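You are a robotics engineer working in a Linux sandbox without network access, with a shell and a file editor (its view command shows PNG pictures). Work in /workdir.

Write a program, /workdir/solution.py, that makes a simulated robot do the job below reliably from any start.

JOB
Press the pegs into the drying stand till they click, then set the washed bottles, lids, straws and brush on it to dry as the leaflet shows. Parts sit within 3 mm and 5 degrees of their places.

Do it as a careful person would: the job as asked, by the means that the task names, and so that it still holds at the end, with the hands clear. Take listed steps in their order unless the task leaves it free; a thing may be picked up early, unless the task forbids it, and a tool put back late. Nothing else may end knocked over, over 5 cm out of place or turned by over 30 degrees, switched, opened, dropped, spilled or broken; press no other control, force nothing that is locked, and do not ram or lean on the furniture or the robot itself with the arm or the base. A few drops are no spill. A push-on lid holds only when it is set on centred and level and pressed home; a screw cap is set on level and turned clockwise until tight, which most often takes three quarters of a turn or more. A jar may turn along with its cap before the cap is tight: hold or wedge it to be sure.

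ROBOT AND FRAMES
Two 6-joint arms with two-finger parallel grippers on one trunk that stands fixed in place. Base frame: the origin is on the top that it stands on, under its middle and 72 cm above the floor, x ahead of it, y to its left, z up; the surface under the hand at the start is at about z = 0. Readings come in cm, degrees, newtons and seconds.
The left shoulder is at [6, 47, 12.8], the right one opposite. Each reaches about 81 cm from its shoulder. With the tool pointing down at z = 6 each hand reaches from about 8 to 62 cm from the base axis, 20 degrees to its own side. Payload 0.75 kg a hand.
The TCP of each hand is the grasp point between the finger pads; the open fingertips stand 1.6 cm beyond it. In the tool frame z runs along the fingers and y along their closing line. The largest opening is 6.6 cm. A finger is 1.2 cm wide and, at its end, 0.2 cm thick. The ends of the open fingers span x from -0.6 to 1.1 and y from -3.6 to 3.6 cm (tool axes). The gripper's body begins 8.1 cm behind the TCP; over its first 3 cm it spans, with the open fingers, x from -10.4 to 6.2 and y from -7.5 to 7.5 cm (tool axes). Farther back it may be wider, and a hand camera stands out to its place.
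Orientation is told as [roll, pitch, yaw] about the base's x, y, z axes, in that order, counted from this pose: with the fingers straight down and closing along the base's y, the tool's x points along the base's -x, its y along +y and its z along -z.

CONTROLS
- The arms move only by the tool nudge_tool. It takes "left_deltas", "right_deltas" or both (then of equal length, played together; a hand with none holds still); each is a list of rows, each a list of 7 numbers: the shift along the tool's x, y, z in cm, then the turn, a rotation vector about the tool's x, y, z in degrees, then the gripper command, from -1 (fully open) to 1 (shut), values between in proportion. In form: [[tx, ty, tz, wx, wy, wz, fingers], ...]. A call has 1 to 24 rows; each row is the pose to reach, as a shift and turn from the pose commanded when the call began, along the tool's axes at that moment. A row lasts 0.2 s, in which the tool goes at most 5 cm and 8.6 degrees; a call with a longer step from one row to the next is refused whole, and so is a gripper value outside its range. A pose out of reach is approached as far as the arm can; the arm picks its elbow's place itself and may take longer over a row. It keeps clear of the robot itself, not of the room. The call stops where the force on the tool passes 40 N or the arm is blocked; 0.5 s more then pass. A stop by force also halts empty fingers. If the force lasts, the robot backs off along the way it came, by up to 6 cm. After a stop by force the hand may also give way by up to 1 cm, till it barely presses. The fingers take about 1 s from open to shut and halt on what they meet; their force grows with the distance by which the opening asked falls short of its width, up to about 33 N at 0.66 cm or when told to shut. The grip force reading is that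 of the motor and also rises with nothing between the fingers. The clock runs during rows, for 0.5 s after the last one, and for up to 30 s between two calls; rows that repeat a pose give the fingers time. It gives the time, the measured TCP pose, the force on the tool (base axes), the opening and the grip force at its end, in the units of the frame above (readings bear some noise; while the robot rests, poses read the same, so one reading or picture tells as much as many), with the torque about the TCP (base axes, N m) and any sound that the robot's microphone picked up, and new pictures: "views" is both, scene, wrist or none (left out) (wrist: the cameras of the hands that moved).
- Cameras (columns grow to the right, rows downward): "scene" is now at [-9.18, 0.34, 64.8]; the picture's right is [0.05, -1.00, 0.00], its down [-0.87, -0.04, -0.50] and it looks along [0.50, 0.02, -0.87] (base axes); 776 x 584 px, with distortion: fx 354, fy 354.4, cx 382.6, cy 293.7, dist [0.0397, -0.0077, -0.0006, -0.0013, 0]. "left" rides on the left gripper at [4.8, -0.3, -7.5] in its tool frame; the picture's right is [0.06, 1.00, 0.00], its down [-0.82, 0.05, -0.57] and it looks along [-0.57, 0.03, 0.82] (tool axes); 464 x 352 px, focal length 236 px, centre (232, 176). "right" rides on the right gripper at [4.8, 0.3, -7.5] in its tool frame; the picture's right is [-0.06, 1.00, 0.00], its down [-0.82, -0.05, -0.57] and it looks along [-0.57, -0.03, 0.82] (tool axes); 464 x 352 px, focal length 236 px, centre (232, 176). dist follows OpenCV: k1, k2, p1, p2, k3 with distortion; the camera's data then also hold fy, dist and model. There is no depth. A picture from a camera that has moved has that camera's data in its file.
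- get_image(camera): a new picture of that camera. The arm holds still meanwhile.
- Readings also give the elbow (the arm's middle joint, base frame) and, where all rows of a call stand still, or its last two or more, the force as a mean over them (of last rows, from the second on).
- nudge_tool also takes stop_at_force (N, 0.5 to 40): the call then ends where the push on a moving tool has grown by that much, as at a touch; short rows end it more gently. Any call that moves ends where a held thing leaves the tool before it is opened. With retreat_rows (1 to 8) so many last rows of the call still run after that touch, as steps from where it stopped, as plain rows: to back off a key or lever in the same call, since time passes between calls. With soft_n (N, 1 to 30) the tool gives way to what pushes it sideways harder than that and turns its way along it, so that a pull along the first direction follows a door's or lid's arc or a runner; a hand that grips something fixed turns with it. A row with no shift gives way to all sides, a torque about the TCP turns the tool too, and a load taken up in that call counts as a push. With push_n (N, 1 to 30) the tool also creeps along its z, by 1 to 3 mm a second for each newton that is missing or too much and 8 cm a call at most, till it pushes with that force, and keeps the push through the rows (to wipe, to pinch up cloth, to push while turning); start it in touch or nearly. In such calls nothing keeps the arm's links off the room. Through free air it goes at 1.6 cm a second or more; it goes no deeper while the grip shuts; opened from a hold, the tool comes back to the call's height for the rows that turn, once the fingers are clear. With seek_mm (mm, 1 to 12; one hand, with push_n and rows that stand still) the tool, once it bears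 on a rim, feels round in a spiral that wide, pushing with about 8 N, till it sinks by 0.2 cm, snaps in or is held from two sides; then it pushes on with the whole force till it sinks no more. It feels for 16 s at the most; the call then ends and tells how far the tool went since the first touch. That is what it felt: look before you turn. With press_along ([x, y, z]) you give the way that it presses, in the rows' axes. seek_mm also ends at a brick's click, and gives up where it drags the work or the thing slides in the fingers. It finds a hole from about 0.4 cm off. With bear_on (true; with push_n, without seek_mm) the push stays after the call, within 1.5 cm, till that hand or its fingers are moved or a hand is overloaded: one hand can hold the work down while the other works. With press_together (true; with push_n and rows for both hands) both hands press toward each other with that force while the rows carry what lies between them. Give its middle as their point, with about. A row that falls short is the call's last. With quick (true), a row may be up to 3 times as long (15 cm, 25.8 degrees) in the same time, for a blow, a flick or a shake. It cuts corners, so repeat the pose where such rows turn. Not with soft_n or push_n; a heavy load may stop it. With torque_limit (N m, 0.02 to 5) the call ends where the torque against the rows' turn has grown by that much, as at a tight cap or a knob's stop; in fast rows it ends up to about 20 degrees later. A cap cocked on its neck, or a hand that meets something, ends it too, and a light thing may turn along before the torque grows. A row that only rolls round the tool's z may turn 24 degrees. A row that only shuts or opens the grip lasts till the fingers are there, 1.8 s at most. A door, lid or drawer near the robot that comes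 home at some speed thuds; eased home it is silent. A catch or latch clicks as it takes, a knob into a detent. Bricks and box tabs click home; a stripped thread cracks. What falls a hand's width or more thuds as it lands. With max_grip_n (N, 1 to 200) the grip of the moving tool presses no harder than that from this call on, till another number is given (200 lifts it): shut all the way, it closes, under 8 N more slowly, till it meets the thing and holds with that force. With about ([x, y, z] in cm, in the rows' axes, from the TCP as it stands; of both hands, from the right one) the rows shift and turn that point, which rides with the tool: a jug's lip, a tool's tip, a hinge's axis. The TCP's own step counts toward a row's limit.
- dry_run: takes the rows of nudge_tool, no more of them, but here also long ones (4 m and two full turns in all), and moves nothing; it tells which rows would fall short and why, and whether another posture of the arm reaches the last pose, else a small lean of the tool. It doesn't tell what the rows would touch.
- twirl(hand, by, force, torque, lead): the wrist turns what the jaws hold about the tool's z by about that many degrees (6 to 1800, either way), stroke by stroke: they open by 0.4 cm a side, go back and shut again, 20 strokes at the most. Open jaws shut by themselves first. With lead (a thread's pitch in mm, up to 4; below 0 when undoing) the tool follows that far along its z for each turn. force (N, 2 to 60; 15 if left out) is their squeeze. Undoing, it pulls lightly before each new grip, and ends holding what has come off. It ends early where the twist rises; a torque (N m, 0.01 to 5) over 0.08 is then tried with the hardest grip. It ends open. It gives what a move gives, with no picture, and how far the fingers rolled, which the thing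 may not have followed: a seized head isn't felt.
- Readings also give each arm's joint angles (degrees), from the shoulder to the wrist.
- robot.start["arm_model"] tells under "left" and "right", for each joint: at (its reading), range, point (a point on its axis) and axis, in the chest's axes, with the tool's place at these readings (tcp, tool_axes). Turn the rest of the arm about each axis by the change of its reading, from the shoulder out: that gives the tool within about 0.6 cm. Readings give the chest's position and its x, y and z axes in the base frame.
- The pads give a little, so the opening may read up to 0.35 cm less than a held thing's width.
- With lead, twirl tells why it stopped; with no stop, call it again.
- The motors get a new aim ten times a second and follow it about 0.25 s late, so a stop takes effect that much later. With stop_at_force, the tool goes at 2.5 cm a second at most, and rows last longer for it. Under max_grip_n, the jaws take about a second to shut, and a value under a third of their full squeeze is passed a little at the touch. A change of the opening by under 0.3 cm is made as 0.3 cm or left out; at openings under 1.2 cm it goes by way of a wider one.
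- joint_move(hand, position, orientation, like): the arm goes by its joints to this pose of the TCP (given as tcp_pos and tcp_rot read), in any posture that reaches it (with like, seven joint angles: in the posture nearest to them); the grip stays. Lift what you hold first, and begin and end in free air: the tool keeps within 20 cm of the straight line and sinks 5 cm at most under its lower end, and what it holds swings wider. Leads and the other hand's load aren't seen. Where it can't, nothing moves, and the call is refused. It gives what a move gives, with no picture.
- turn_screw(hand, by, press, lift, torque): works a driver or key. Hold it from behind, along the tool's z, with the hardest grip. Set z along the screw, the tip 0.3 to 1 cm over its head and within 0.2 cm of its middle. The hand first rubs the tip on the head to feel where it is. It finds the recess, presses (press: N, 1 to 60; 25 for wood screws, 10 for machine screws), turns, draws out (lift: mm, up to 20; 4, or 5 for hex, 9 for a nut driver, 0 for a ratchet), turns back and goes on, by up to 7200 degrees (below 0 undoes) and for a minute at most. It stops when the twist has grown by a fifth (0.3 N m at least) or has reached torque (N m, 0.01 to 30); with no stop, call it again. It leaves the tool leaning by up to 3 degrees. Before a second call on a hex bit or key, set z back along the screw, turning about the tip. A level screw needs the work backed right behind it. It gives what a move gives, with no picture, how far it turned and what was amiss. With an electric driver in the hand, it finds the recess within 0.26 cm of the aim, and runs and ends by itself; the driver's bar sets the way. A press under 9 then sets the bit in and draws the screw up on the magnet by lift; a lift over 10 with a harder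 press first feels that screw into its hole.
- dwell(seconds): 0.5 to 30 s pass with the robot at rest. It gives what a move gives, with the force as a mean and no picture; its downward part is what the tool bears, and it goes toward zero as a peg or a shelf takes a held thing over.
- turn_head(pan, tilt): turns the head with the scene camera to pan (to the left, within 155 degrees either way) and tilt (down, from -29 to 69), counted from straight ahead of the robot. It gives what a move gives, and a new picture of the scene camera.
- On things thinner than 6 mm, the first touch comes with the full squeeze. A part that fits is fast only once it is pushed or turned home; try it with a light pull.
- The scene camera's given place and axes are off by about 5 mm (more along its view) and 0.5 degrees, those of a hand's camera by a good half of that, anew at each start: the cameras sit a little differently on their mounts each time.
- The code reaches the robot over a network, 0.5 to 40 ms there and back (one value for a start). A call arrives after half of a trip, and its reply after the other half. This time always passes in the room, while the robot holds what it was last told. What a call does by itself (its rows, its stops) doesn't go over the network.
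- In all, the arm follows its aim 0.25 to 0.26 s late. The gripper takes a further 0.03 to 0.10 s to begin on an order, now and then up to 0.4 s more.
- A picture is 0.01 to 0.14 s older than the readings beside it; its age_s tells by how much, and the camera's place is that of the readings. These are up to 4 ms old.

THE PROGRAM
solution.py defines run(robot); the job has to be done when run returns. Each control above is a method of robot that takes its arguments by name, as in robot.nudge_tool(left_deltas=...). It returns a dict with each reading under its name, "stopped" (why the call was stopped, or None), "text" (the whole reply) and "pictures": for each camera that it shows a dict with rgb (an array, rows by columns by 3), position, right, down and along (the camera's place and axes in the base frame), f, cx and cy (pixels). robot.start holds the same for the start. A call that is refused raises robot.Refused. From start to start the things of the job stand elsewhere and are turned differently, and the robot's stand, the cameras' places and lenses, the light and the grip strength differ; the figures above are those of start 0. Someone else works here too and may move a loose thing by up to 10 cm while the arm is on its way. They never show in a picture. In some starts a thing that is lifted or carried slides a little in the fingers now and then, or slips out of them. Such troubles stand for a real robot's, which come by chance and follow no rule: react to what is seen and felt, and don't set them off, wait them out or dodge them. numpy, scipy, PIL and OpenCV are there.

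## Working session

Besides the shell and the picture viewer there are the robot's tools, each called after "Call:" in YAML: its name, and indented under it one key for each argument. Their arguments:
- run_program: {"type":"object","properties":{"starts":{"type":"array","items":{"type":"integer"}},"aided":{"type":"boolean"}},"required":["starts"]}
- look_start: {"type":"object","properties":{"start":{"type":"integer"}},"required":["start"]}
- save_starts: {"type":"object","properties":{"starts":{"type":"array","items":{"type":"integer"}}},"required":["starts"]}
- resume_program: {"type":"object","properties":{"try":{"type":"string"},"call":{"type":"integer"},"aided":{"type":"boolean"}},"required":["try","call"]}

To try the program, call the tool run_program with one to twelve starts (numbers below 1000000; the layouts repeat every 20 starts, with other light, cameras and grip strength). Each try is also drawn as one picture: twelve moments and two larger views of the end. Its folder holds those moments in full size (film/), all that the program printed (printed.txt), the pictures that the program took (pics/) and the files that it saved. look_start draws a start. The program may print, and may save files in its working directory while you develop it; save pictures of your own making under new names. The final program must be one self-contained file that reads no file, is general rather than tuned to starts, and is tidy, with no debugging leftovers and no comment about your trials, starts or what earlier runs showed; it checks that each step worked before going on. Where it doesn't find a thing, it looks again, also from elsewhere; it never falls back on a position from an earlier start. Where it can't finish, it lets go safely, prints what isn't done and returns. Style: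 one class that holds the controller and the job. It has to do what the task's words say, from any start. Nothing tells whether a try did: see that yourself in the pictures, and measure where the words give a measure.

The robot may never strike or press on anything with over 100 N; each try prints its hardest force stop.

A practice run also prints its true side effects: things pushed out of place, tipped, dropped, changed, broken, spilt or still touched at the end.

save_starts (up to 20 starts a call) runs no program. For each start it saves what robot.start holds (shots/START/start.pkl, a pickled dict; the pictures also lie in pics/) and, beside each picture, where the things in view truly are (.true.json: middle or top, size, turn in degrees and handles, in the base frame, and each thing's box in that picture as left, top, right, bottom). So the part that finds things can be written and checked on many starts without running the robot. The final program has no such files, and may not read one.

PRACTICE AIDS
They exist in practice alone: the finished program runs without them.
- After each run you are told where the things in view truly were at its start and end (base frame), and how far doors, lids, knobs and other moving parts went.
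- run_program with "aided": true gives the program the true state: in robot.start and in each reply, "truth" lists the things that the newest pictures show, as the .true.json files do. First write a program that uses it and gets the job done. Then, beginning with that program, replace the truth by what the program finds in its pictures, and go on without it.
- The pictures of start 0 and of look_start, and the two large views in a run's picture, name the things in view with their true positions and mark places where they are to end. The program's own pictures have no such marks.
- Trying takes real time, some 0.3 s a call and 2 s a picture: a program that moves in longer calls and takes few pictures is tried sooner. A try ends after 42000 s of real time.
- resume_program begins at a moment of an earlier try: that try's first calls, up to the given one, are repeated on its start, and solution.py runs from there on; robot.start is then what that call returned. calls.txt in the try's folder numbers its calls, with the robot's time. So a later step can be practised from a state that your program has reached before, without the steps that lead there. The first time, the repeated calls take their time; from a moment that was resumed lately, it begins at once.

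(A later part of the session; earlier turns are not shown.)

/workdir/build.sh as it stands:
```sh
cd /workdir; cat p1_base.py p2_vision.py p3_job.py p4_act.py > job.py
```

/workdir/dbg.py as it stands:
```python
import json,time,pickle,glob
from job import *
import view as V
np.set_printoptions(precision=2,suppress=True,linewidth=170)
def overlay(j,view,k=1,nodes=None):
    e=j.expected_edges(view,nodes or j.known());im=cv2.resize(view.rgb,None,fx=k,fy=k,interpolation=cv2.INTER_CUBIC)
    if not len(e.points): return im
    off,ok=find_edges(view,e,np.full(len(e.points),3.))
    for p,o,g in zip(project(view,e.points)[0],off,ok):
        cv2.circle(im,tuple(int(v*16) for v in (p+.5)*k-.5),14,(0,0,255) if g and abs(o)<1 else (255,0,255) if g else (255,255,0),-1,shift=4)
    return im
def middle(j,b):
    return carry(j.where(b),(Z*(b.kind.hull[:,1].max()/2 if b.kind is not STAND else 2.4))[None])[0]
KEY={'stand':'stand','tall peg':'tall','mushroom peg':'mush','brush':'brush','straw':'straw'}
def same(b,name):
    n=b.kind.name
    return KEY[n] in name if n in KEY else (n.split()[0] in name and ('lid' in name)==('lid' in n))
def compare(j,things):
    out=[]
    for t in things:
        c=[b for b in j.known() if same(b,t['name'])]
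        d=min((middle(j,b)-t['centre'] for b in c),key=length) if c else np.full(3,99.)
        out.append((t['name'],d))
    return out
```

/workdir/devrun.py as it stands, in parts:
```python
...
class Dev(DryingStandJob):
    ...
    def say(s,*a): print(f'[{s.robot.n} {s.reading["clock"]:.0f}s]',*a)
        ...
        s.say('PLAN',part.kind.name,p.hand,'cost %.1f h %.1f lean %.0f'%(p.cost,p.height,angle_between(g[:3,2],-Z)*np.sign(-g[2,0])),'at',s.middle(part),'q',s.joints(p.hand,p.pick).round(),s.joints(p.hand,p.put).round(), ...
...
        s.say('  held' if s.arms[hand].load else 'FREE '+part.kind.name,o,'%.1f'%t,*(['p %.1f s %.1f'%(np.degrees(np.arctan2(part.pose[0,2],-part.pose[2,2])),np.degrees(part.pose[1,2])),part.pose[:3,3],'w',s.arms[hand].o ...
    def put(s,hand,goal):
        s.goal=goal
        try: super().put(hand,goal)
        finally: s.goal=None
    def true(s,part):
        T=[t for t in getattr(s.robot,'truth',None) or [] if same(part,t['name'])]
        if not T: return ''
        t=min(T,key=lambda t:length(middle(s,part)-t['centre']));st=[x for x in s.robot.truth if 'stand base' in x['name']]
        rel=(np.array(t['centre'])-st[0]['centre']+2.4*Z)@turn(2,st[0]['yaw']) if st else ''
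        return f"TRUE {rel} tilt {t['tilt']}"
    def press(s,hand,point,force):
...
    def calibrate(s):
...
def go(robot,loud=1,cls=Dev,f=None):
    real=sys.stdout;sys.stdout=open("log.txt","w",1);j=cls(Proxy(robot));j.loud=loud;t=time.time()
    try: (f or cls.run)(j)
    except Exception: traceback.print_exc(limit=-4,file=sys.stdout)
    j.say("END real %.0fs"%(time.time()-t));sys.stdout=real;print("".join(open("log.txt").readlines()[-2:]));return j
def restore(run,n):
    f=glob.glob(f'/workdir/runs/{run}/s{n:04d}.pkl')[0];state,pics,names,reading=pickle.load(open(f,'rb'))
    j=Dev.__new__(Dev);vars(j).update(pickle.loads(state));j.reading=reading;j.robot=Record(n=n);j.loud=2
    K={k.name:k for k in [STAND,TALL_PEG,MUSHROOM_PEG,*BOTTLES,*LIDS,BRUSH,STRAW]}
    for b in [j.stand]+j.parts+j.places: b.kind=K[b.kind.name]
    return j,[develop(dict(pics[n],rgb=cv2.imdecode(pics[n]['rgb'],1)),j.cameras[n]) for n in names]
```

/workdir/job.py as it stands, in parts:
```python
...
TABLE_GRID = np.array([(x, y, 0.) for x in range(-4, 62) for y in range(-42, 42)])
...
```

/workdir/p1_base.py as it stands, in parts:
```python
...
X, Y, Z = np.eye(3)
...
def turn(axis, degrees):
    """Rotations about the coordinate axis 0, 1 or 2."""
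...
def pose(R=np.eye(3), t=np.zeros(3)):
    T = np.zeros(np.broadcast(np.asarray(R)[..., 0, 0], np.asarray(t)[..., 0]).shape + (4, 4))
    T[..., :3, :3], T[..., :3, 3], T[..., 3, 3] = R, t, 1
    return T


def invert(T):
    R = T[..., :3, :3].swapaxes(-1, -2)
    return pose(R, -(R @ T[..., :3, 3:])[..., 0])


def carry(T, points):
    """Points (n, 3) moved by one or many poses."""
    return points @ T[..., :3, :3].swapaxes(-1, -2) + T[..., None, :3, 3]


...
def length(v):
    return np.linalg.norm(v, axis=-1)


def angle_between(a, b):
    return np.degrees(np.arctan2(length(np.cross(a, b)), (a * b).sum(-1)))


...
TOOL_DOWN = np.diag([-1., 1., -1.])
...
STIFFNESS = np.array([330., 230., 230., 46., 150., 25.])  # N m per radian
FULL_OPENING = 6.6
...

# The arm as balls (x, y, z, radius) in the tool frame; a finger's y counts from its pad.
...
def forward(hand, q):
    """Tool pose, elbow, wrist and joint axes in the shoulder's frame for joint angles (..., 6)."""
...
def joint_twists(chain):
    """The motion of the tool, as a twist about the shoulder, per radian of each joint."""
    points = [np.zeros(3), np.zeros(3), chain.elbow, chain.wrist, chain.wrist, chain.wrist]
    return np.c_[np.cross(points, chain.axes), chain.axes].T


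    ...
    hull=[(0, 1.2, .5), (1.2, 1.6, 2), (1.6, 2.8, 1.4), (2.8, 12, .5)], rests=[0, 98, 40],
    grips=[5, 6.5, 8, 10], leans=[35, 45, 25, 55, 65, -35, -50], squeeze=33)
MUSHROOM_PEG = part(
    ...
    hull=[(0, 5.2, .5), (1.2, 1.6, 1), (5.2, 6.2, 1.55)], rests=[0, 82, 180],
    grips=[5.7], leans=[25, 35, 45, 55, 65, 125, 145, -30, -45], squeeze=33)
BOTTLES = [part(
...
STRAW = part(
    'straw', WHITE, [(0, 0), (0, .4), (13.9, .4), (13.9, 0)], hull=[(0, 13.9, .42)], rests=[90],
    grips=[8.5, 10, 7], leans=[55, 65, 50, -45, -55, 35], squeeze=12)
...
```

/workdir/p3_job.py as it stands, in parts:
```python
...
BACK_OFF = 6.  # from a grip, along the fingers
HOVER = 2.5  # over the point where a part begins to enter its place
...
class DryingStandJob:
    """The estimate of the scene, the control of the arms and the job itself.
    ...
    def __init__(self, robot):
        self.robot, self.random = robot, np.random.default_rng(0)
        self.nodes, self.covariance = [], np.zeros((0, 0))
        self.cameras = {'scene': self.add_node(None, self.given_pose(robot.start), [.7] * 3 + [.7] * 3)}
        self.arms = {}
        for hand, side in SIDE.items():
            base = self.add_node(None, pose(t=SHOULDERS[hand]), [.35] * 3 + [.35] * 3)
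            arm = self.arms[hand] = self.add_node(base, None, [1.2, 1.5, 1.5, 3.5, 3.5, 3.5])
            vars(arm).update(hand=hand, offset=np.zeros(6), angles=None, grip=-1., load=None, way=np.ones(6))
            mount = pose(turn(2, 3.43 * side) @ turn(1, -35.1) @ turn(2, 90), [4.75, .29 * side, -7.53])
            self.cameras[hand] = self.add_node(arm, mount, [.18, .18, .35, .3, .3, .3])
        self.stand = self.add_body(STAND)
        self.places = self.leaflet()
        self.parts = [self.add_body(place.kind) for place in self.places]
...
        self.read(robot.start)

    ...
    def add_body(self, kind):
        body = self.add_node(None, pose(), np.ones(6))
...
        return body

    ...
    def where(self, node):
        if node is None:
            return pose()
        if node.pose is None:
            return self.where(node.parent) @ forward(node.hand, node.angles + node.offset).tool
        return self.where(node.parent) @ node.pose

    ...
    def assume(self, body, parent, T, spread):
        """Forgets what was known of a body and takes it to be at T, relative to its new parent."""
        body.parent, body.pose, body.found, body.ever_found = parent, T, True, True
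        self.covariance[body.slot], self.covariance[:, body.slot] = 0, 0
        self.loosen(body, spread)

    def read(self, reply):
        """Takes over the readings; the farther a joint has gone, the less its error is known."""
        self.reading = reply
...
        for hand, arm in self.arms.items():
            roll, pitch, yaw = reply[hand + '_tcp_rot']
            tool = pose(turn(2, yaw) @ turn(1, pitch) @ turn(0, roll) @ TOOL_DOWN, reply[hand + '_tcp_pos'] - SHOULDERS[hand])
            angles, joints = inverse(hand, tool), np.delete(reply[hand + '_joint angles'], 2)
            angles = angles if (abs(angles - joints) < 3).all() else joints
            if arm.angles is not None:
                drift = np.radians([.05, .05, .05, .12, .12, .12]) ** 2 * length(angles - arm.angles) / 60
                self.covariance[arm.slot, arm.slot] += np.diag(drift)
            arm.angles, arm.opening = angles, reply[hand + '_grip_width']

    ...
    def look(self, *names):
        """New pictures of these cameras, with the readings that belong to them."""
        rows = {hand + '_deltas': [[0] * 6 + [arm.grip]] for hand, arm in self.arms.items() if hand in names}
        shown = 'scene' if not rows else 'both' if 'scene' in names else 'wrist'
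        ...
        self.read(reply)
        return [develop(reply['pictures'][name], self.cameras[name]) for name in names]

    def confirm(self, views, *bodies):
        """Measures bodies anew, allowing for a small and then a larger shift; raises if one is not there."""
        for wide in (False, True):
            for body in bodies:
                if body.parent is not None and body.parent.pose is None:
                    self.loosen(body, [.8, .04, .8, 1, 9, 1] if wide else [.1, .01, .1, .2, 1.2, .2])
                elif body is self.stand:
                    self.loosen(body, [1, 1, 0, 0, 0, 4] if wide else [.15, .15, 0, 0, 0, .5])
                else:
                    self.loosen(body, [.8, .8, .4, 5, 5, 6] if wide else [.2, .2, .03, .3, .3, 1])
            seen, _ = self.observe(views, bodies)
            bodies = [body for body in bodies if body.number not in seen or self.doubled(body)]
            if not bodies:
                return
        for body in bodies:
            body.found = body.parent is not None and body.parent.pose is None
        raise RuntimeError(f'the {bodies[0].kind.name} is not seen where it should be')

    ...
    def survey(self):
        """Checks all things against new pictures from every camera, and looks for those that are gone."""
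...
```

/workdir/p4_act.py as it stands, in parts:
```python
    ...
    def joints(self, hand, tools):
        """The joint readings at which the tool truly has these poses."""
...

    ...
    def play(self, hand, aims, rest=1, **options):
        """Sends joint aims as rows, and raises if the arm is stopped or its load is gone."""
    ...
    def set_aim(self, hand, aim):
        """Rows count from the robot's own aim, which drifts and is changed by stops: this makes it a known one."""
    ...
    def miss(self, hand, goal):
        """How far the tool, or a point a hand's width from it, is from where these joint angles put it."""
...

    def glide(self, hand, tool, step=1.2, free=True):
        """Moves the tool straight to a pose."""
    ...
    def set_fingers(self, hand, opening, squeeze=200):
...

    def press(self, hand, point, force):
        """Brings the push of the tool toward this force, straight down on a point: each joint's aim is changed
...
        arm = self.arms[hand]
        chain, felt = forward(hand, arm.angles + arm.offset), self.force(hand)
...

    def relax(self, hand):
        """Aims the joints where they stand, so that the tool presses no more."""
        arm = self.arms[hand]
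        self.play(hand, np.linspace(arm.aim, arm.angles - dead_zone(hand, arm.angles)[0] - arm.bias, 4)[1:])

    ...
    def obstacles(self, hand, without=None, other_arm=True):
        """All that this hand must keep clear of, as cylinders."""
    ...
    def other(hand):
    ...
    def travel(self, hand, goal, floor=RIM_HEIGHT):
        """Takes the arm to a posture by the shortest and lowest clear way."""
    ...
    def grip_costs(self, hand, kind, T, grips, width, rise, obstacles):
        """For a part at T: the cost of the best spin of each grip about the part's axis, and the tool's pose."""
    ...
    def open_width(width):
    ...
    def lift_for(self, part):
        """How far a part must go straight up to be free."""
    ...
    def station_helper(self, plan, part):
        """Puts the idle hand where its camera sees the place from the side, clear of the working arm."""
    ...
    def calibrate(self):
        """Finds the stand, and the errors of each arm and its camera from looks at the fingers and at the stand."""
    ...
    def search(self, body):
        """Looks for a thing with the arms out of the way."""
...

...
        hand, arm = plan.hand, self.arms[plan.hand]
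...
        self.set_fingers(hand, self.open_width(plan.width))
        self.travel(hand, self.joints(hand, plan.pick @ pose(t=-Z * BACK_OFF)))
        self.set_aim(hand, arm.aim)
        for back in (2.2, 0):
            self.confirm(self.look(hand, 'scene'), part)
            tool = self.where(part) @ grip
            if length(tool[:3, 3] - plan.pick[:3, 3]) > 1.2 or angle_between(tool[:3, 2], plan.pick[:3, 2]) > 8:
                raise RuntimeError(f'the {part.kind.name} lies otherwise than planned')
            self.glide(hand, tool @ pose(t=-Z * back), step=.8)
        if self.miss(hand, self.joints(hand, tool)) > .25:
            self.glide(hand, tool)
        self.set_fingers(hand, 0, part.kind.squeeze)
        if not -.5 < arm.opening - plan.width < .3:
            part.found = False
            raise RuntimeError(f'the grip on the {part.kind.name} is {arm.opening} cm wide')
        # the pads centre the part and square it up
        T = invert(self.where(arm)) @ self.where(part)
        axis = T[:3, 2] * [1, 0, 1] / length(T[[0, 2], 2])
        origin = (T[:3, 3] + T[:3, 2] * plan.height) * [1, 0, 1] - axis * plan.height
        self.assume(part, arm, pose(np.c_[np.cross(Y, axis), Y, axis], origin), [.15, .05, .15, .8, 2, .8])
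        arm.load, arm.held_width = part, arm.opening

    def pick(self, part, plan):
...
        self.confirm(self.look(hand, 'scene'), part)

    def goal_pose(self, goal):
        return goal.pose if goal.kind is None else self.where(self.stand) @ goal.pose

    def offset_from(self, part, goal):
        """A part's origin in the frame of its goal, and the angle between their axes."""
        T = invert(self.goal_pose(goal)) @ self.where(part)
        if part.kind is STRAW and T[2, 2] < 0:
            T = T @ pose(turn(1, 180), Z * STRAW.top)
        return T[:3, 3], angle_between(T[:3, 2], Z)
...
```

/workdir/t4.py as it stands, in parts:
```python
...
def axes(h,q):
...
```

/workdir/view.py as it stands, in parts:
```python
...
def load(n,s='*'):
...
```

Call:
run_program:
  starts: [0,14]
  aided: true

```text
start 0: the program ran to its end; ended at 211 s after 106 calls; force stops 0; side effects: none; picture: runs/016_start0/film.png
truly, at the start (base frame, cm): drying stand base middle [24.2, 2.9, 2.4], turned -98.0 degrees; teal open bottle middle [39.7, 25.5, 7.4], turned -1.0 degrees; teal bottle lid middle [32.0, 33.9, 2.1], turned -1.0 degrees; thick straw middle [20.2, 34.0, 1.8], turned -1.0 degrees; orange open bottle middle [40.0, 41.9, 7.4], turned -1.0 degrees; orange bottle lid middle [31.9, 25.7, 2.1], turned -1.0 degrees; thick straw middle [23.4, 34.0, 1.8], turned -1.0 degrees; red open bottle middle [39.8, 33.7, 7.4], turned -1.0 degrees; red bottle lid middle [32.2, 42.1, 2.1], turned -1.0 degrees; thick straw middle [26.6, 33.9, 1.8], turned -1.0 degrees; small brush middle [21.5, -31.6, 2.5], turned 86.0 degrees; tall peg middle [38.2, -25.1, 6.6], turned -3.0 degrees; mushroom peg middle [29.7, -24.7, 3.7], turned -3.0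 degrees; tall peg middle [37.8, -32.6, 6.6], turned -3.0 degrees; mushroom peg middle [29.3, -32.1, 3.7], turned -3.0 degrees; tall peg middle [37.4, -40.1, 6.6], turned -3.0 degrees
truly, at the end (base frame, cm): drying stand base middle [24.2, 2.9, 2.4], turned -98.0 degrees; teal open bottle middle [39.7, 25.5, 7.4], turned -1.0 degrees; teal bottle lid middle [32.0, 33.9, 2.1], turned -1.0 degrees; thick straw middle [20.2, 34.0, 1.8], turned -1.0 degrees; orange open bottle middle [40.0, 41.9, 7.4], turned -1.0 degrees; orange bottle lid middle [31.9, 25.7, 2.1], turned -1.0 degrees; thick straw middle [23.4, 34.0, 1.8], turned -1.0 degrees; red open bottle middle [39.8, 33.7, 7.4], turned -1.0 degrees; red bottle lid middle [32.2, 42.1, 2.1], turned -1.0 degrees; thick straw middle [26.6, 33.9, 1.8], turned -1.0 degrees; small brush middle [21.5, -31.6, 2.5], turned 83.0 degrees; tall peg middle [30.0, 12.9, 7.0], turned 82.0 degrees; mushroom peg middle [21.4, 14.1, 4.1], turned 93.0 degrees; tall peg middle [37.8, -32.6, 6.6], turned -3.0 degrees; mushroom peg middle [29.3, -32.2, 3.7], turned -3.0 degrees; tall peg middle [37.4, -40.1, 6.6], turned -3.0 degrees
[106 211s] PUT mushroom peg [-0.12  0.03 -0.01] 2.9 TRUE [21.4, 14.1, 4.1] rel [-10.7   -4.33   4.1 ] tilt 2 [1.0, 7.3]
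[106 211s] END real 202s

start 14: the program ran to its end; ended at 230 s after 115 calls; force stops 0; side effects: none; picture: runs/016_start14/film.png
truly, at the start (base frame, cm): drying stand base middle [24.7, 1.4, 2.4], turned -92.0 degrees; teal open bottle middle [39.2, 25.6, 7.4], turned -1.0 degrees; teal bottle lid middle [31.5, 33.9, 2.1], turned -1.0 degrees; thick straw middle [19.6, 34.1, 1.8], turned -1.0 degrees; orange open bottle middle [39.4, 42.0, 7.4], turned -1.0 degrees; orange bottle lid middle [31.4, 25.7, 2.1], turned -1.0 degrees; thick straw middle [22.8, 34.1, 1.8], turned -1.0 degrees; red open bottle middle [39.3, 33.8, 7.4], turned -1.0 degrees; red bottle lid middle [31.6, 42.1, 2.1], turned -1.0 degrees; thick straw middle [26.0, 34.0, 1.8], turned -1.0 degrees; small brush middle [20.3, -36.1, 2.5], turned 108.0 degrees; tall peg middle [33.4, -23.9, 6.6], turned 19.0 degrees; mushroom peg middle [25.3, -26.6, 3.7], turned 19.0 degrees; tall peg middle [35.8, -31.0, 6.6], turned 19.0 degrees; mushroom peg middle [27.7, -33.7, 3.7], turned 19.0 degrees; tall peg middle [38.2, -38.1, 6.6], turned 19.0 degrees
truly, at the end (base frame, cm): drying stand base middle [24.7, 1.3, 2.4], turned -92.0 degrees; teal open bottle middle [39.2, 25.6, 7.4], turned -1.0 degrees; teal bottle lid middle [31.5, 33.9, 2.1], turned -1.0 degrees; thick straw middle [19.6, 34.1, 1.8], turned -1.0 degrees; orange open bottle middle [39.4, 42.0, 7.4], turned -1.0 degrees; orange bottle lid middle [31.4, 25.7, 2.1], turned -1.0 degrees; red open bottle middle [39.3, 33.8, 7.4], turned -1.0 degrees; red bottle lid middle [31.6, 42.1, 2.1], turned -1.0 degrees; thick straw middle [26.0, 34.0, 1.8], turned -1.0 degrees; small brush middle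 [20.3, -36.1, 2.5], turned 104.0 degrees; tall peg middle [29.4, 11.8, 7.1], turned 170.0 degrees; mushroom peg middle [20.7, 12.2, 4.1], turned 125.0 degrees; tall peg middle [35.7, -31.0, 6.6], turned 19.0 degrees; mushroom peg middle [27.7, -33.8, 3.7], turned 19.0 degrees; tall peg middle [38.2, -38.1, 6.6], turned 19.0 degrees; mushroom peg middle [30.1, -40.9, 3.7], turned 19.0 degrees
[115 230s] PUT mushroom peg [-0.06  0.02 -0.  ] 2.2 TRUE [20.7, 12.2, 4.1] rel [-10.75  -4.38   4.1 ] tilt 2 [1.0, 7.3]
[115 230s] END real 222s
```

```bash
cd /workdir && for s in 0 14; do grep -E "held.*TRUE|press|snap|PUT|PLAN|wrong \[\(|Error|^the" runs/016_start$s/log.txt | sed 's/held.*pitch/p/; s/TRUE.*rel/rel/; s/\] \[[-0-9., ]*\]$/]/' | cut -c1-150 | head -48; done
```

```text
[30 87s] PLAN tall peg right cost 2.0 h 4.9 lean 45 at [ 38.69 -25.34   6.34] q [ 53.  24. 104. -40.  77. 127.] [ 76.  46.  62. -42.  50.  69.]  0.2s
[45 122s]   p -45.6 side 0.4 w 0.86 [ 0.08 -0.    3.44] 0.7 rel [-10.7    4.25  10.5 ] tilt 1 [4.5, 16.5]
[47 124s]   p -45.7 side 0.4 w 0.86 [ 0.01 -0.08  2.19] 0.4 rel [-10.79   4.24   9.3 ] tilt 0 [3.2, 15.3]
[50 129s]   p -44.0 side 0.2 w 0.86 [-0.08  0.1   0.84] 2.0 rel [-10.68   4.15   7.9 ] tilt 2 [1.8, 14.0]
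[51 131s]   press 9 [-0.09  0.14  0.65] 2.1 [1.8 2.5 6.5]
[52 132s]   p -43.9 side 0.2 w 0.86 [-0.11  0.11  0.64] 2.1 rel [-10.68   4.15   7.7 ] tilt 2 [1.6, 13.8]
[53 134s]   press 16 [-0.05  0.06  0.43] 1.8 [ 0.3  3.4 16.9]
[54 134s]   p -42.9 side 0.1 w 0.86 [-0.12  0.12  0.42] 2.9 rel [-10.58   4.17   7.5 ] tilt 3 [1.3, 13.6]
[55 136s]   press 22 [-0.09  0.06  0.36] 2.7 [ 1.2  2.2 20.7]
[56 137s]   p -42.1 side 0.2 w 0.86 [-0.11  0.11  0.34] 3.6 rel [-10.57   4.07   7.4 ] tilt 4 [1.2, 13.6]
[57 139s]   press 27 [-0.11  0.11  0.25] 3.5 [ 2.8  7.2 25. ]
[58 139s]   p -41.4 side 0.0 w 0.86 [-0.13  0.14  0.25] 4.1 rel [-10.57   4.07   7.3 ] tilt 4 [1.1, 13.5]
   [59] TEXT ['heard: snap']
[59 141s]   press 30 [-0.13  0.13 -0.03] 3.8 [ 2.4  3.1 27.6]
[60 142s]   p -40.9 side 0.2 w 0.86 [-0.15  0.15  0.01] 4.3 rel [-10.57   4.07   7.1 ] tilt 4 [0.9, 13.2]
[61 144s]   press 25 [-0.14  0.16 -0.  ] 4.2 [-1.5 -7.2 21.4]
[62 144s]   p -41.2 side 0.2 w 0.86 [-0.13  0.14  0.01] 4.0 rel [-10.57   4.07   7.1 ] tilt 4 [0.9, 13.2]
[63 146s]   press 25 [-0.11  0.19  0.  ] 4.0 [ 2.6  3.6 27.2]
[64 147s]   p -41.8 side -0.3 w 0.86 [-0.12  0.15  0.01] 3.4 rel [-10.48   4.18   7.1 ] tilt 4 [0.9, 13.2]
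[65 149s]   press 10 [-0.24  0.26  0.  ] 4.0 [-2.6 -7.5  8.6]
[66 149s]   p -44.8 side -0.4 w 0.86 [-0.11  0.13 -0.02] 1.1 rel [-10.71   4.35   7.  ] tilt 1 [1.0, 13.1]
[70 155s] PUT tall peg [-0.07  0.08 -0.01] 0.9 rel [-10.71   4.35   7.  ] tilt 1 [1.0, 13.1]
[71 156s] PLAN mushroom peg right cost 1.5 h 5.7 lean 35 at [ 30.2  -24.9    3.43] q [ 61.  10. 119. -32.  70. 125.] [ 78.  39.  69. -14.  41.  25.]  
[85 182s]   p -34.6 side 0.2 w 2.85 [ 0.16 -0.23  3.57] 0.3 rel [-10.69  -4.43   7.7 ] tilt 1 [4.6, 10.8]
[87 185s]   p -34.6 side 0.2 w 2.85 [0.16 0.01 2.26] 0.5 rel [-10.72  -4.23   6.4 ] tilt 1 [3.3, 9.5]
[90 190s]   p -34.1 side -0.1 w 2.85 [-0.05  0.02  0.92] 0.6 rel [-10.81  -4.25   5.1 ] tilt 1 [2.0, 8.2]
[91 192s]   press 9 [-0.03  0.    0.57] 0.7 [1.4 4.  7.8]
[92 192s]   p -33.7 side -0.3 w 2.85 [-0.07  0.01  0.53] 1.1 rel [-10.81  -4.25   4.7 ] tilt 1 [1.6, 7.8]
[93 194s]   press 16 [-0.05  0.01  0.37] 1.1 [-0.1 -0.6 13. ]
[94 195s]   p -33.3 side -0.3 w 2.85 [-0.08  0.02  0.38] 1.5 rel [-10.81  -4.25   4.6 ] tilt 1 [1.4, 7.7]
   [95] TEXT ['heard: snap']
[95 197s]   press 22 [ 0.12 -0.09 -0.07] 0.9 [ 1.   5.8 21.3]
[96 198s]   p -30.7 side -0.4 w 2.83 [-0.1   0.05 -0.04] 3.4 rel [-10.7   -4.33   4.2 ] tilt 3 [0.9, 7.4]
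[97 199s]   press 25 [-0.1   0.05 -0.04] 3.4 [ 1.   1.3 24.1]
[98 200s]   p -30.5 side -0.5 w 2.83 [-0.13  0.05 -0.02] 3.6 rel [-10.7   -4.33   4.2 ] tilt 3 [0.9, 7.4]
[99 202s]   press 25 [-0.14  0.06 -0.03] 3.7 [ 1.6  5.2 27.3]
[100 203s]   p -30.6 side -0.5 w 2.83 [-0.13  0.04 -0.02] 3.5 rel [-10.7   -4.33   4.2 ] tilt 3 [0.9, 7.4]
[101 204s]   press 10 [-0.18  0.03 -0.01] 3.6 [-2.4 -3.1  8.5]
[102 205s]   p -31.1 side -0.4 w 2.83 [-0.15  0.05 -0.02] 3.1 rel [-10.7   -4.33   4.1 ] tilt 3 [1.0, 7.3]
[106 211s] PUT mushroom peg [-0.12  0.03 -0.01] 2.9 rel [-10.7   -4.33   4.1 ] tilt 2 [1.0, 7.3]
[32 88s] PLAN tall peg right cost 2.1 h 4.9 lean 45 at [ 33.3  -24.04   6.31] q [ 62.  19. 112. -44.  74. 129.] [ 58.  46.  62.  46.  53. -81.]  0.2s
[49 129s]   p -45.4 side -0.1 w 0.83 [ 0.22 -0.12  3.47] 0.9 rel [-10.65   4.03  10.5 ] tilt 1 [4.5, 16.6]
[51 132s]   p -45.5 side -0.0 w 0.83 [0.09 0.03 2.3 ] 0.4 rel [-10.75   4.23   9.4 ] tilt 1 [3.3, 15.4]
[54 136s]   p -44.2 side -0.2 w 0.85 [-0.05  0.02  0.94] 1.1 rel [-10.76   4.33   8.  ] tilt 1 [1.9, 14.0]
[55 138s]   press 9 [0.03 0.02 0.54] 1.1 [1.4 2.9 7.6]
[56 139s]   p -43.0 side -0.1 w 0.85 [-0.06  0.01  0.55] 2.4 rel [-10.56   4.33   7.6 ] tilt 2 [1.5, 13.7]
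[57 140s]   press 16 [-0.01  0.01  0.36] 2.2 [-1.5 -3.  13.7]
[58 141s]   p -42.1 side -0.1 w 0.85 [-0.07  0.02  0.37] 3.1 rel [-10.56   4.33   7.4 ] tilt 3 [1.3, 13.5]
[59 143s]   press 22 [0.15 0.01 0.03] 2.6 [ 0.7  2.7 20.5]
[60 144s]   p -39.0 side 0.7 w 0.85 [-0.1  -0.    0.28] 5.8 rel [-10.25   4.24   7.3 ] tilt 5 [1.1, 13.5]
[61 145s]   press 27 [-0.1   0.01  0.24] 5.7 [ 4.7  6.8 27.2]
[62 146s]   p -39.1 side 0.8 w 0.85 [-0.09  0.01  0.27] 5.7 rel [-10.35   4.24   7.3 ] tilt 5 [1.1, 13.4]
[63 148s]   press 30 [-0.09  0.01  0.25] 5.7 [-0.9 -1.5 26.2]
[64 149s]   p -39.1 side 0.8 w 0.85 [-0.1   0.02  0.24] 5.7 rel [-10.35   4.24   7.3 ] tilt 5 [1.1, 13.4]
   [65] TEXT ['heard: snap']
[65 150s]   press 32 [-0.08  0.04  0.  ] 5.8 [ 3.2  7.  30.8]
[66 151s]   p -39.8 side 0.8 w 0.86 [-0.12  0.03  0.04] 5.1 rel [-10.45   4.24   7.1 ] tilt 5 [0.9, 13.2]
[67 153s]   press 25 [-0.13  0.02  0.04] 5.1 [-1.7 -3.3 23.3]
[68 154s]   p -40.2 side 0.7 w 0.85 [-0.11  0.03  0.03] 4.7 rel [-10.45   4.24   7.1 ] tilt 4 [0.9, 13.2]
[69 155s]   press 25 [-0.12  0.03  0.03] 4.7 [-0.6 -1.6 26.5]
[70 156s]   p -40.5 side 0.7 w 0.85 [-0.1   0.03  0.03] 4.4 rel [-10.45   4.24   7.1 ] tilt 4 [0.9, 13.2]
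[71 158s]   press 10 [-0.15  0.02  0.04] 4.5 [-0.5 -3.7  9.5]
[72 158s]   p -41.5 side 0.6 w 0.85 [-0.09  0.03  0.02] 3.6 rel [-10.56   4.33   7.1 ] tilt 3 [0.9, 13.2]
[76 164s] PUT tall peg [-0.07  0.01  0.04] 3.2 rel [-10.56   4.33   7.1 ] tilt 3 [0.9, 13.2]
[77 165s] PLAN mushroom peg right cost 1.6 h 5.7 lean 35 at [ 25.25 -26.76   3.33] q [ 67.   7. 123. -31.  74. 135.] [ 83.  38.  70. -29.  47.  49.]  
[94 202s]   p -33.0 side 0.2 w 2.93 [0.08 0.04 2.99] 1.5 rel [-10.75  -4.38   7.1 ] tilt 1 [3.9, 10.2]
[96 204s]   p -32.9 side 0.0 w 2.93 [-0.01 -0.01  2.44] 0.1 rel [-10.85  -4.38   6.5 ] tilt 0 [3.4, 9.7]
[99 209s]   p -33.0 side -0.0 w 2.93 [-0.02  0.    0.97] 0.2 rel [-10.86  -4.28   5.1 ] tilt 0 [2.0, 8.2]
[100 211s]   press 9 [-0.04  0.    0.69] 0.1 [1.5 3.4 7.2]
[101 212s]   p -33.1 side -0.0 w 2.93 [-0.02 -0.02  0.64] 0.0 rel [-10.86  -4.28   4.8 ] tilt 0 [1.6, 7.9]
[102 214s]   press 16 [ 0.04 -0.04  0.45] 0.2 [ 0.6  3.1 14.6]
[103 214s]   p -32.4 side -0.1 w 2.93 [-0.02 -0.01  0.44] 0.5 rel [-10.85  -4.38   4.6 ] tilt 0 [1.5, 7.7]
   [104] TEXT ['heard: snap']
[104 216s]   press 22 [ 0.13 -0.15 -0.04] 0.1 [ 1.2  1.7 20.6]
[105 217s]   p -30.2 side -0.1 w 2.93 [-0.05  0.02 -0.01] 2.2 rel [-10.75  -4.38   4.1 ] tilt 2 [1.0, 7.3]
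[106 218s]   press 25 [-0.05  0.03 -0.02] 2.2 [ 1.7  1.3 25. ]
[107 219s]   p -30.1 side -0.1 w 2.93 [-0.05  0.02  0.  ] 2.4 rel [-10.75  -4.38   4.1 ] tilt 2 [1.0, 7.3]
[108 221s]   press 25 [-0.06  0.03  0.  ] 2.3 [ 0.   0.3 24. ]
[109 222s]   p -30.0 side -0.1 w 2.93 [-0.06  0.03  0.  ] 2.4 rel [-10.75  -4.38   4.1 ] tilt 2 [1.0, 7.3]
[110 223s]   press 10 [-0.06  0.03  0.  ] 2.4 [-0.8 -8.   8.4]
[111 224s]   p -30.2 side -0.1 w 2.93 [-0.07  0.03 -0.01] 2.2 rel [-10.75  -4.38   4.1 ] tilt 2 [1.0, 7.3]
[115 230s] PUT mushroom peg [-0.06  0.02 -0.  ] 2.2 rel [-10.75  -4.38   4.1 ] tilt 2 [1.0, 7.3]
```

```bash
cd /workdir
python3 - <<'E'
p=open('p1_base.py').read()
p=p.replace("grips=[6, 8, 10], leans=[45, 35, 55, 65, 25, -35, -50]","grips=[5, 6.5, 8, 10], leans=[35, 45, 25, 55, 65, -35, -50]")
p=p.replace("grips=[5.7], leans=[35, 45, 25, 55,","grips=[5.7], leans=[25, 35, 45, 55,")
open('p1_base.py','w').write(p)
p=open('p3_job.py').read()
p=p.replace("""        self.reading = reply
""","""        self.reading = reply
        self.clicked |= 'snap' in reply['text'] or 'click' in reply['text']
""")
p=p.replace("""        self.bare = np.zeros(len(TABLE_GRID), bool)
""","""        self.bare, self.clicked = np.zeros(len(TABLE_GRID), bool), False
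""")
p=p.replace("body.kind, body.found, body.ever_found = kind, False, False","vars(body).update(kind=kind, found=False, ever_found=False, fast=False)")
open('p3_job.py','w').write(p)

p=open('p4_act.py').read()
a=p.index("    def press(");b=p.index("    def relax(")
p=p[:a]+'''    def press(self, hand, point, force):
        """Brings the push of the tool toward this force, straight down on a point: each joint's aim is changed
        by the torque that it lacks. Friction blurs the sideways readings, so they count less."""
        arm = self.arms[hand]
        chain, felt = forward(hand, arm.angles + arm.offset), self.force(hand)
        felt = np.r_[felt, np.cross(chain.tool[:3, 3], felt) + 100 * np.array(self.reading[hand + '_ft_torque'])]
        upward = np.r_[Z, np.cross(carry(invert(arm.parent.pose), point[None])[0], Z)]
        lacking = ((felt[2] - force) * upward + .4 * (felt - felt[2] * upward)) @ joint_twists(chain) / 100
        self.play(hand, np.linspace(arm.aim, arm.aim + np.degrees(lacking / STIFFNESS), 4)[1:], rest=1)

'''+p[b:]
a=p.index("    def pick(")
p=p[:a]+'''    def grip(self, part, plan):
        """Closes the fingers on a part, aiming by sight on the way in."""
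        hand, arm = plan.hand, self.arms[plan.hand]
        grip = invert(self.where(part)) @ plan.pick
        self.set_fingers(hand, self.open_width(plan.width))
        self.travel(hand, self.joints(hand, plan.pick @ pose(t=-Z * BACK_OFF)))
        self.set_aim(hand, arm.aim)
        for back in (2.2, 0):
            self.confirm(self.look(hand, 'scene'), part)
            tool = self.where(part) @ grip
            if length(tool[:3, 3] - plan.pick[:3, 3]) > 1.2 or angle_between(tool[:3, 2], plan.pick[:3, 2]) > 8:
                raise RuntimeError(f'the {part.kind.name} lies otherwise than planned')
            self.glide(hand, tool @ pose(t=-Z * back), step=.8)
        if self.miss(hand, self.joints(hand, tool)) > .25:
            self.glide(hand, tool)
        self.set_fingers(hand, 0, part.kind.squeeze)
        if not -.5 < arm.opening - plan.width < .3:
            part.found = False
            raise RuntimeError(f'the grip on the {part.kind.name} is {arm.opening} cm wide')
        # the pads centre the part and square it up
        T = invert(self.where(arm)) @ self.where(part)
        axis = T[:3, 2] * [1, 0, 1] / length(T[[0, 2], 2])
        origin = (T[:3, 3] + T[:3, 2] * plan.height) * [1, 0, 1] - axis * plan.height
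        self.assume(part, arm, pose(np.c_[np.cross(Y, axis), Y, axis], origin), [.15, .05, .15, .8, 2, .8])
        arm.load, arm.held_width = part, arm.opening

    def pick(self, part, plan):
        hand, rise = plan.hand, self.lift_for(part)
        self.grip(part, plan)
        self.glide(hand, pose(t=Z * rise) @ self.where(self.arms[hand]))
        self.confirm(self.look(hand, 'scene'), part)

    def goal_pose(self, goal):
        return goal.pose if goal.kind is None else self.where(self.stand) @ goal.pose

    def offset_from(self, part, goal):
        """A part's origin in the frame of its goal, and the angle between their axes."""
        T = invert(self.goal_pose(goal)) @ self.where(part)
        if part.kind is STRAW and T[2, 2] < 0:
            T = T @ pose(turn(1, 180), Z * STRAW.top)
        return T[:3, 3], angle_between(T[:3, 2], Z)

    def inspect(self, hand, part, goal):
        """Measures a part against its goal with both hands' cameras; gives its offset and tilt."""
        if goal.kind is None:
            self.confirm(self.look(hand, 'scene'), part)
        else:
            self.confirm(self.look(hand, self.other(hand), 'scene'), part, self.stand)
        return self.offset_from(part, goal)

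    def lower_to(self, hand, goal, rise, step=.6, free=True):
        """Moves the held part straight to this height over its goal, with its axis along the goal's."""
        arm, target = self.arms[hand], self.goal_pose(goal)
        heading = invert(target) @ self.where(arm) @ arm.load.pose
        spin = np.degrees(np.arctan2(heading[1, 0] - heading[0, 1], heading[0, 0] + heading[1, 1]))
        self.glide(hand, pose(t=Z * rise) @ target @ pose(turn(2, spin)) @ invert(arm.load.pose), step, free)
        return self.offset_from(arm.load, goal)[0]

    def put(self, hand, goal):
        """Brings the held part over its goal, lines it up by sight, lowers it and lets go."""
        arm = self.arms[hand]
        part = arm.load
        cost, tools = self.grip_costs(hand, part.kind, self.goal_pose(goal), invert(part.pose)[None], arm.opening,
                                      goal.entry + HOVER, self.obstacles(hand))
        if not np.isfinite(cost[0]):
            raise RuntimeError(f'the {part.kind.name} cannot be set down as it is held')
        self.travel(hand, self.joints(hand, pose(t=Z * (goal.entry + HOVER)) @ tools[0]))
        self.clicked = False
        for _ in range(4):
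            self.line_up(hand, goal)
            if self.enter(hand, goal) or self.clicked:
                break
            self.lower_to(hand, goal, goal.entry + 1.2, free=False)
        else:
            raise RuntimeError(f'the {part.kind.name} does not go in')
        if goal.snaps:
            part.fast = self.snap(hand, self.where(part)[:3, 3], 1.6)
            self.straighten(hand, goal)
        self.set_free(hand, goal)

    def line_up(self, hand, goal):
        """Brings the held part just over its entry. Corrections ride on moves downward, which are the most exact."""
        for _ in range(4):
            offset, tilt = self.inspect(hand, self.arms[hand].load, goal)
            if length(offset[:2]) < .3 and tilt < 2 and .7 < offset[2] - goal.entry < 1.7:
                break
            if length(offset[:2]) > 1 or tilt > 6 or offset[2] < goal.entry + 1.5:
                self.lower_to(hand, goal, goal.entry + HOVER)
            self.lower_to(hand, goal, goal.entry + 1.2)
        for tries in range(5):
            for rise in (1.6, 1.1) if tries else ():
                self.lower_to(hand, goal, goal.entry + rise)
            if length(self.lower_to(hand, goal, goal.entry + .45, step=.4)[:2]) < goal.slack + .015 * tries:
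                return

    def enter(self, hand, goal):
        """Lowers a lined-up part into or over its place; tells whether it went as far as it goes without force."""
        if goal.entry:
            self.lower_to(hand, goal, goal.entry - .8, step=.3, free=False)
            offset, _ = self.inspect(hand, self.arms[hand].load, goal)
            if offset[2] > goal.entry - (.05 if goal.snaps else .35) or length(offset[:2]) > .4:
                return False
        rises = [] if goal.snaps else np.r_[np.arange(goal.entry - 3, 1, -3), .6 if goal.entry > 2 else [], -.25]
        return all(self.lower_to(hand, goal, rise, .6 if rise > 0 else .25, False)[2] < max(rise, 0) + .5 for rise in rises)

    def snap(self, hand, point, travel):
        """Presses down at a point, harder and harder, and tells whether a peg clicked before the tool slid off."""
        arm = self.arms[hand]
        start, point = point, carry(invert(self.where(arm)), point[None])
        for force in (10, 16, 21, 26, 30, 32, 33, 33):
            now = carry(self.where(arm), point)[0]
            if self.clicked or length((now - start)[:2]) > .8 or start[2] - now[2] > travel:
                break
            self.press(hand, now, force)
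        return self.clicked

    def straighten(self, hand, goal):
        """A peg has play in its socket and stays as it is left: sets the held one upright."""
        part = self.arms[hand].load
        self.relax(hand)
        for _ in range(4):
            offset, tilt = self.inspect(hand, part, goal)
            if tilt < 1 or length(offset[:2]) > .5:
                return
            self.lower_to(hand, goal, offset[2] - .5, step=.25, free=False)

    def set_free(self, hand, goal):
        """Lets go of a part that rests on its goal, and measures how it sits."""
        part = self.arms[hand].load
        self.relax(hand)
        self.let_go(hand, None if goal.kind is None else self.stand)
        self.inspect(hand, part, goal)

    def let_go(self, hand, parent):
        """Opens the fingers and draws them back; what they held now belongs to this parent."""
        arm = self.arms[hand]
        part, arm.load = arm.load, None
        if part is not None:
            self.assume(part, parent, invert(self.where(parent)) @ self.where(part), [.15, .15, .2, 2, 2, 2])
        self.set_fingers(hand, self.open_width(arm.opening))
        self.glide(hand, self.where(arm) @ pose(t=-Z * BACK_OFF))

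    def push_home(self, part, place):
        """Presses on the top of a peg that stands in its socket, with the tips of the shut fingers."""
        leans = (15, 25, 35, 5, 45)
        pushes = np.array([pose(turn(1, -lean) @ TOOL_DOWN, Z * part.kind.top) @ pose(t=-FINGERTIP) for lean in leans])
        plans = []
        for hand in self.arms:
            cost, tools = self.grip_costs(hand, part.kind, self.goal_pose(place) @ pose(t=Z * .6), pushes, 0, HOVER,
                                          self.obstacles(hand, part, other_arm=False))
            plans += [Record(hand=hand, cost=cost[i] + .3 * i, pick=tool, put=tool, goal=place) for i, tool in enumerate(tools)]
        plan = min(plans, key=lambda plan: plan.cost)
        if not np.isfinite(plan.cost):
            raise RuntimeError(f'there is no way to press the {part.kind.name}')
        hand, arm = plan.hand, self.arms[plan.hand]
        self.station_helper(plan, part)
        self.travel(hand, self.joints(hand, pose(t=Z * HOVER) @ plan.pick))
        self.set_fingers(hand, 0, 10)
        self.inspect(hand, part, place)
        top, self.clicked = carry(self.where(part), Z[None] * part.kind.top)[0], False
        for rise in (1.2, .45, -.4):
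            self.glide(hand, pose(plan.pick[:3, :3], top + Z * rise) @ pose(t=-FINGERTIP), step=.4, free=rise > 0)
        part.fast = self.snap(hand, carry(self.where(arm), FINGERTIP[None])[0], 1.6)
        self.relax(hand)
        self.glide(hand, pose(t=Z * 4) @ self.where(arm))
        self.set_fingers(hand, FULL_OPENING)
        self.inspect(hand, part, place)

    def sits(self, part, place):
        offset, tilt = self.offset_from(part, place)
        if place.snaps and not (part.fast and tilt < 2.5):
            return False
        return length(offset[:2]) < .25 and abs(offset[2]) < .25 and tilt < 4.5

    def in_socket(self, part, place):
        offset, tilt = self.offset_from(part, place)
        return place.snaps and length(offset[:2]) < .4 and offset[2] < place.entry - .1 and tilt < 9

    def fill(self, place):
        """One go at a place: takes a fitting part there or to the table for another grip, or sets a peg right."""
        self.survey()
        taken = [other.part for other in self.places]
        free = [part for part in self.parts if part.kind is place.kind and not any(part is other for other in taken)]
        if not any(part.found for part in free):
            self.search(free[0])
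        target = self.goal_pose(place)[:3, 3]
        part = min((part for part in free if part.found), key=lambda part: length(self.where(part)[:3, 3] - target))
        if self.in_socket(part, place) and not part.fast:
            self.push_home(part, place)
        else:
            plan = self.plan(part, place)
            self.station_helper(plan, part)
            if self.in_socket(part, place):
                self.grip(part, plan)
                self.straighten(plan.hand, place)
                self.set_free(plan.hand, place)
            else:
                self.pick(part, plan)
                self.put(plan.hand, plan.goal)
        if self.sits(part, place):
            place.part = part

    def run(self):
        self.calibrate()
        for place in self.places:
            for _ in range(4):
                if place.part is None:
                    self.fill(place)


def run(robot):
    DryingStandJob(robot).run()
'''
open('p4_act.py','w').write(p)
p=open('p1_base.py').read()
p=p.replace("FULL_OPENING = 6.6\n","FULL_OPENING = 6.6\nFINGERTIP = np.array([.7, 0., 1.6])  # where the shut fingers press when they lean\n")
open('p1_base.py','w').write(p)
p=open('devrun.py').read()
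a=p.index("    def confirm(");b=p.index("    def true(")
p=p[:a]+'''    def inspect(s,hand,part,goal):
        s.goal=goal;o,t=super().inspect(hand,part,goal)
        s.say('  held' if s.arms[hand].load else 'FREE '+part.kind.name,o,'%.1f'%t,*(['p %.1f s %.1f'%(np.degrees(np.arctan2(part.pose[0,2],-part.pose[2,2])),np.degrees(part.pose[1,2])),part.pose[:3,3],'w',s.arms[hand].opening] if s.arms[hand].load else ['stand',s.where(s.stand)[:2,3]]),s.true(part));return o,t
    def put(s,hand,goal):
        s.goal=goal
        try: super().put(hand,goal)
        finally: s.goal=None
'''+p[b:]
p=p.replace("""return f"TRUE {t['centre']} rel {rel} tilt {t['tilt']} {t['foot_top_z']}\"""","""return f"TRUE {rel} tilt {t['tilt']}\"""")
p=p.replace("""super().press(hand,point,force);o,t=s.offset_from(s.arms[hand].load,s.goal);s.say('  press',force,o,'%.1f'%t,s.force(hand),s.reading[hand+'_ft_torque'])""",
"""l=carry(invert(s.where(s.arms[hand])),point[None]);super().press(hand,point,force);s.say('  press',force,carry(s.where(s.arms[hand]),l)[0]-point,s.force(hand))""")
open('devrun.py','w').write(p)
E
sh build.sh; cat > solution.py <<'E'
import sys; sys.path.insert(0,'/workdir')
import devrun
from devrun import *
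class D(Dev):
    def snap(s,hand,point,travel):
        if s.arms[hand].load and s.goal in s.places[1::3]:
            s.press(hand,point,10);return s.clicked
        return super().snap(hand,point,travel)
    def put(s,hand,goal):
        s.places=[p for p in s.places];super().put(hand,goal)
def f(j):
    j.calibrate()
    for i,p in enumerate(j.places[:6]):
        j.soft=i%3==1
        for _ in range(4):
            if p.part is None: j.fill(p)
def snap(s,hand,point,travel):
    if s.arms[hand].load and s.soft:
        s.press(hand,point,10);return s.clicked
    return DryingStandJob.snap(s,hand,point,travel)
Dev.snap=snap
def run(robot): devrun.go(robot,2,f=f)
E
```

```text
(no output)
```

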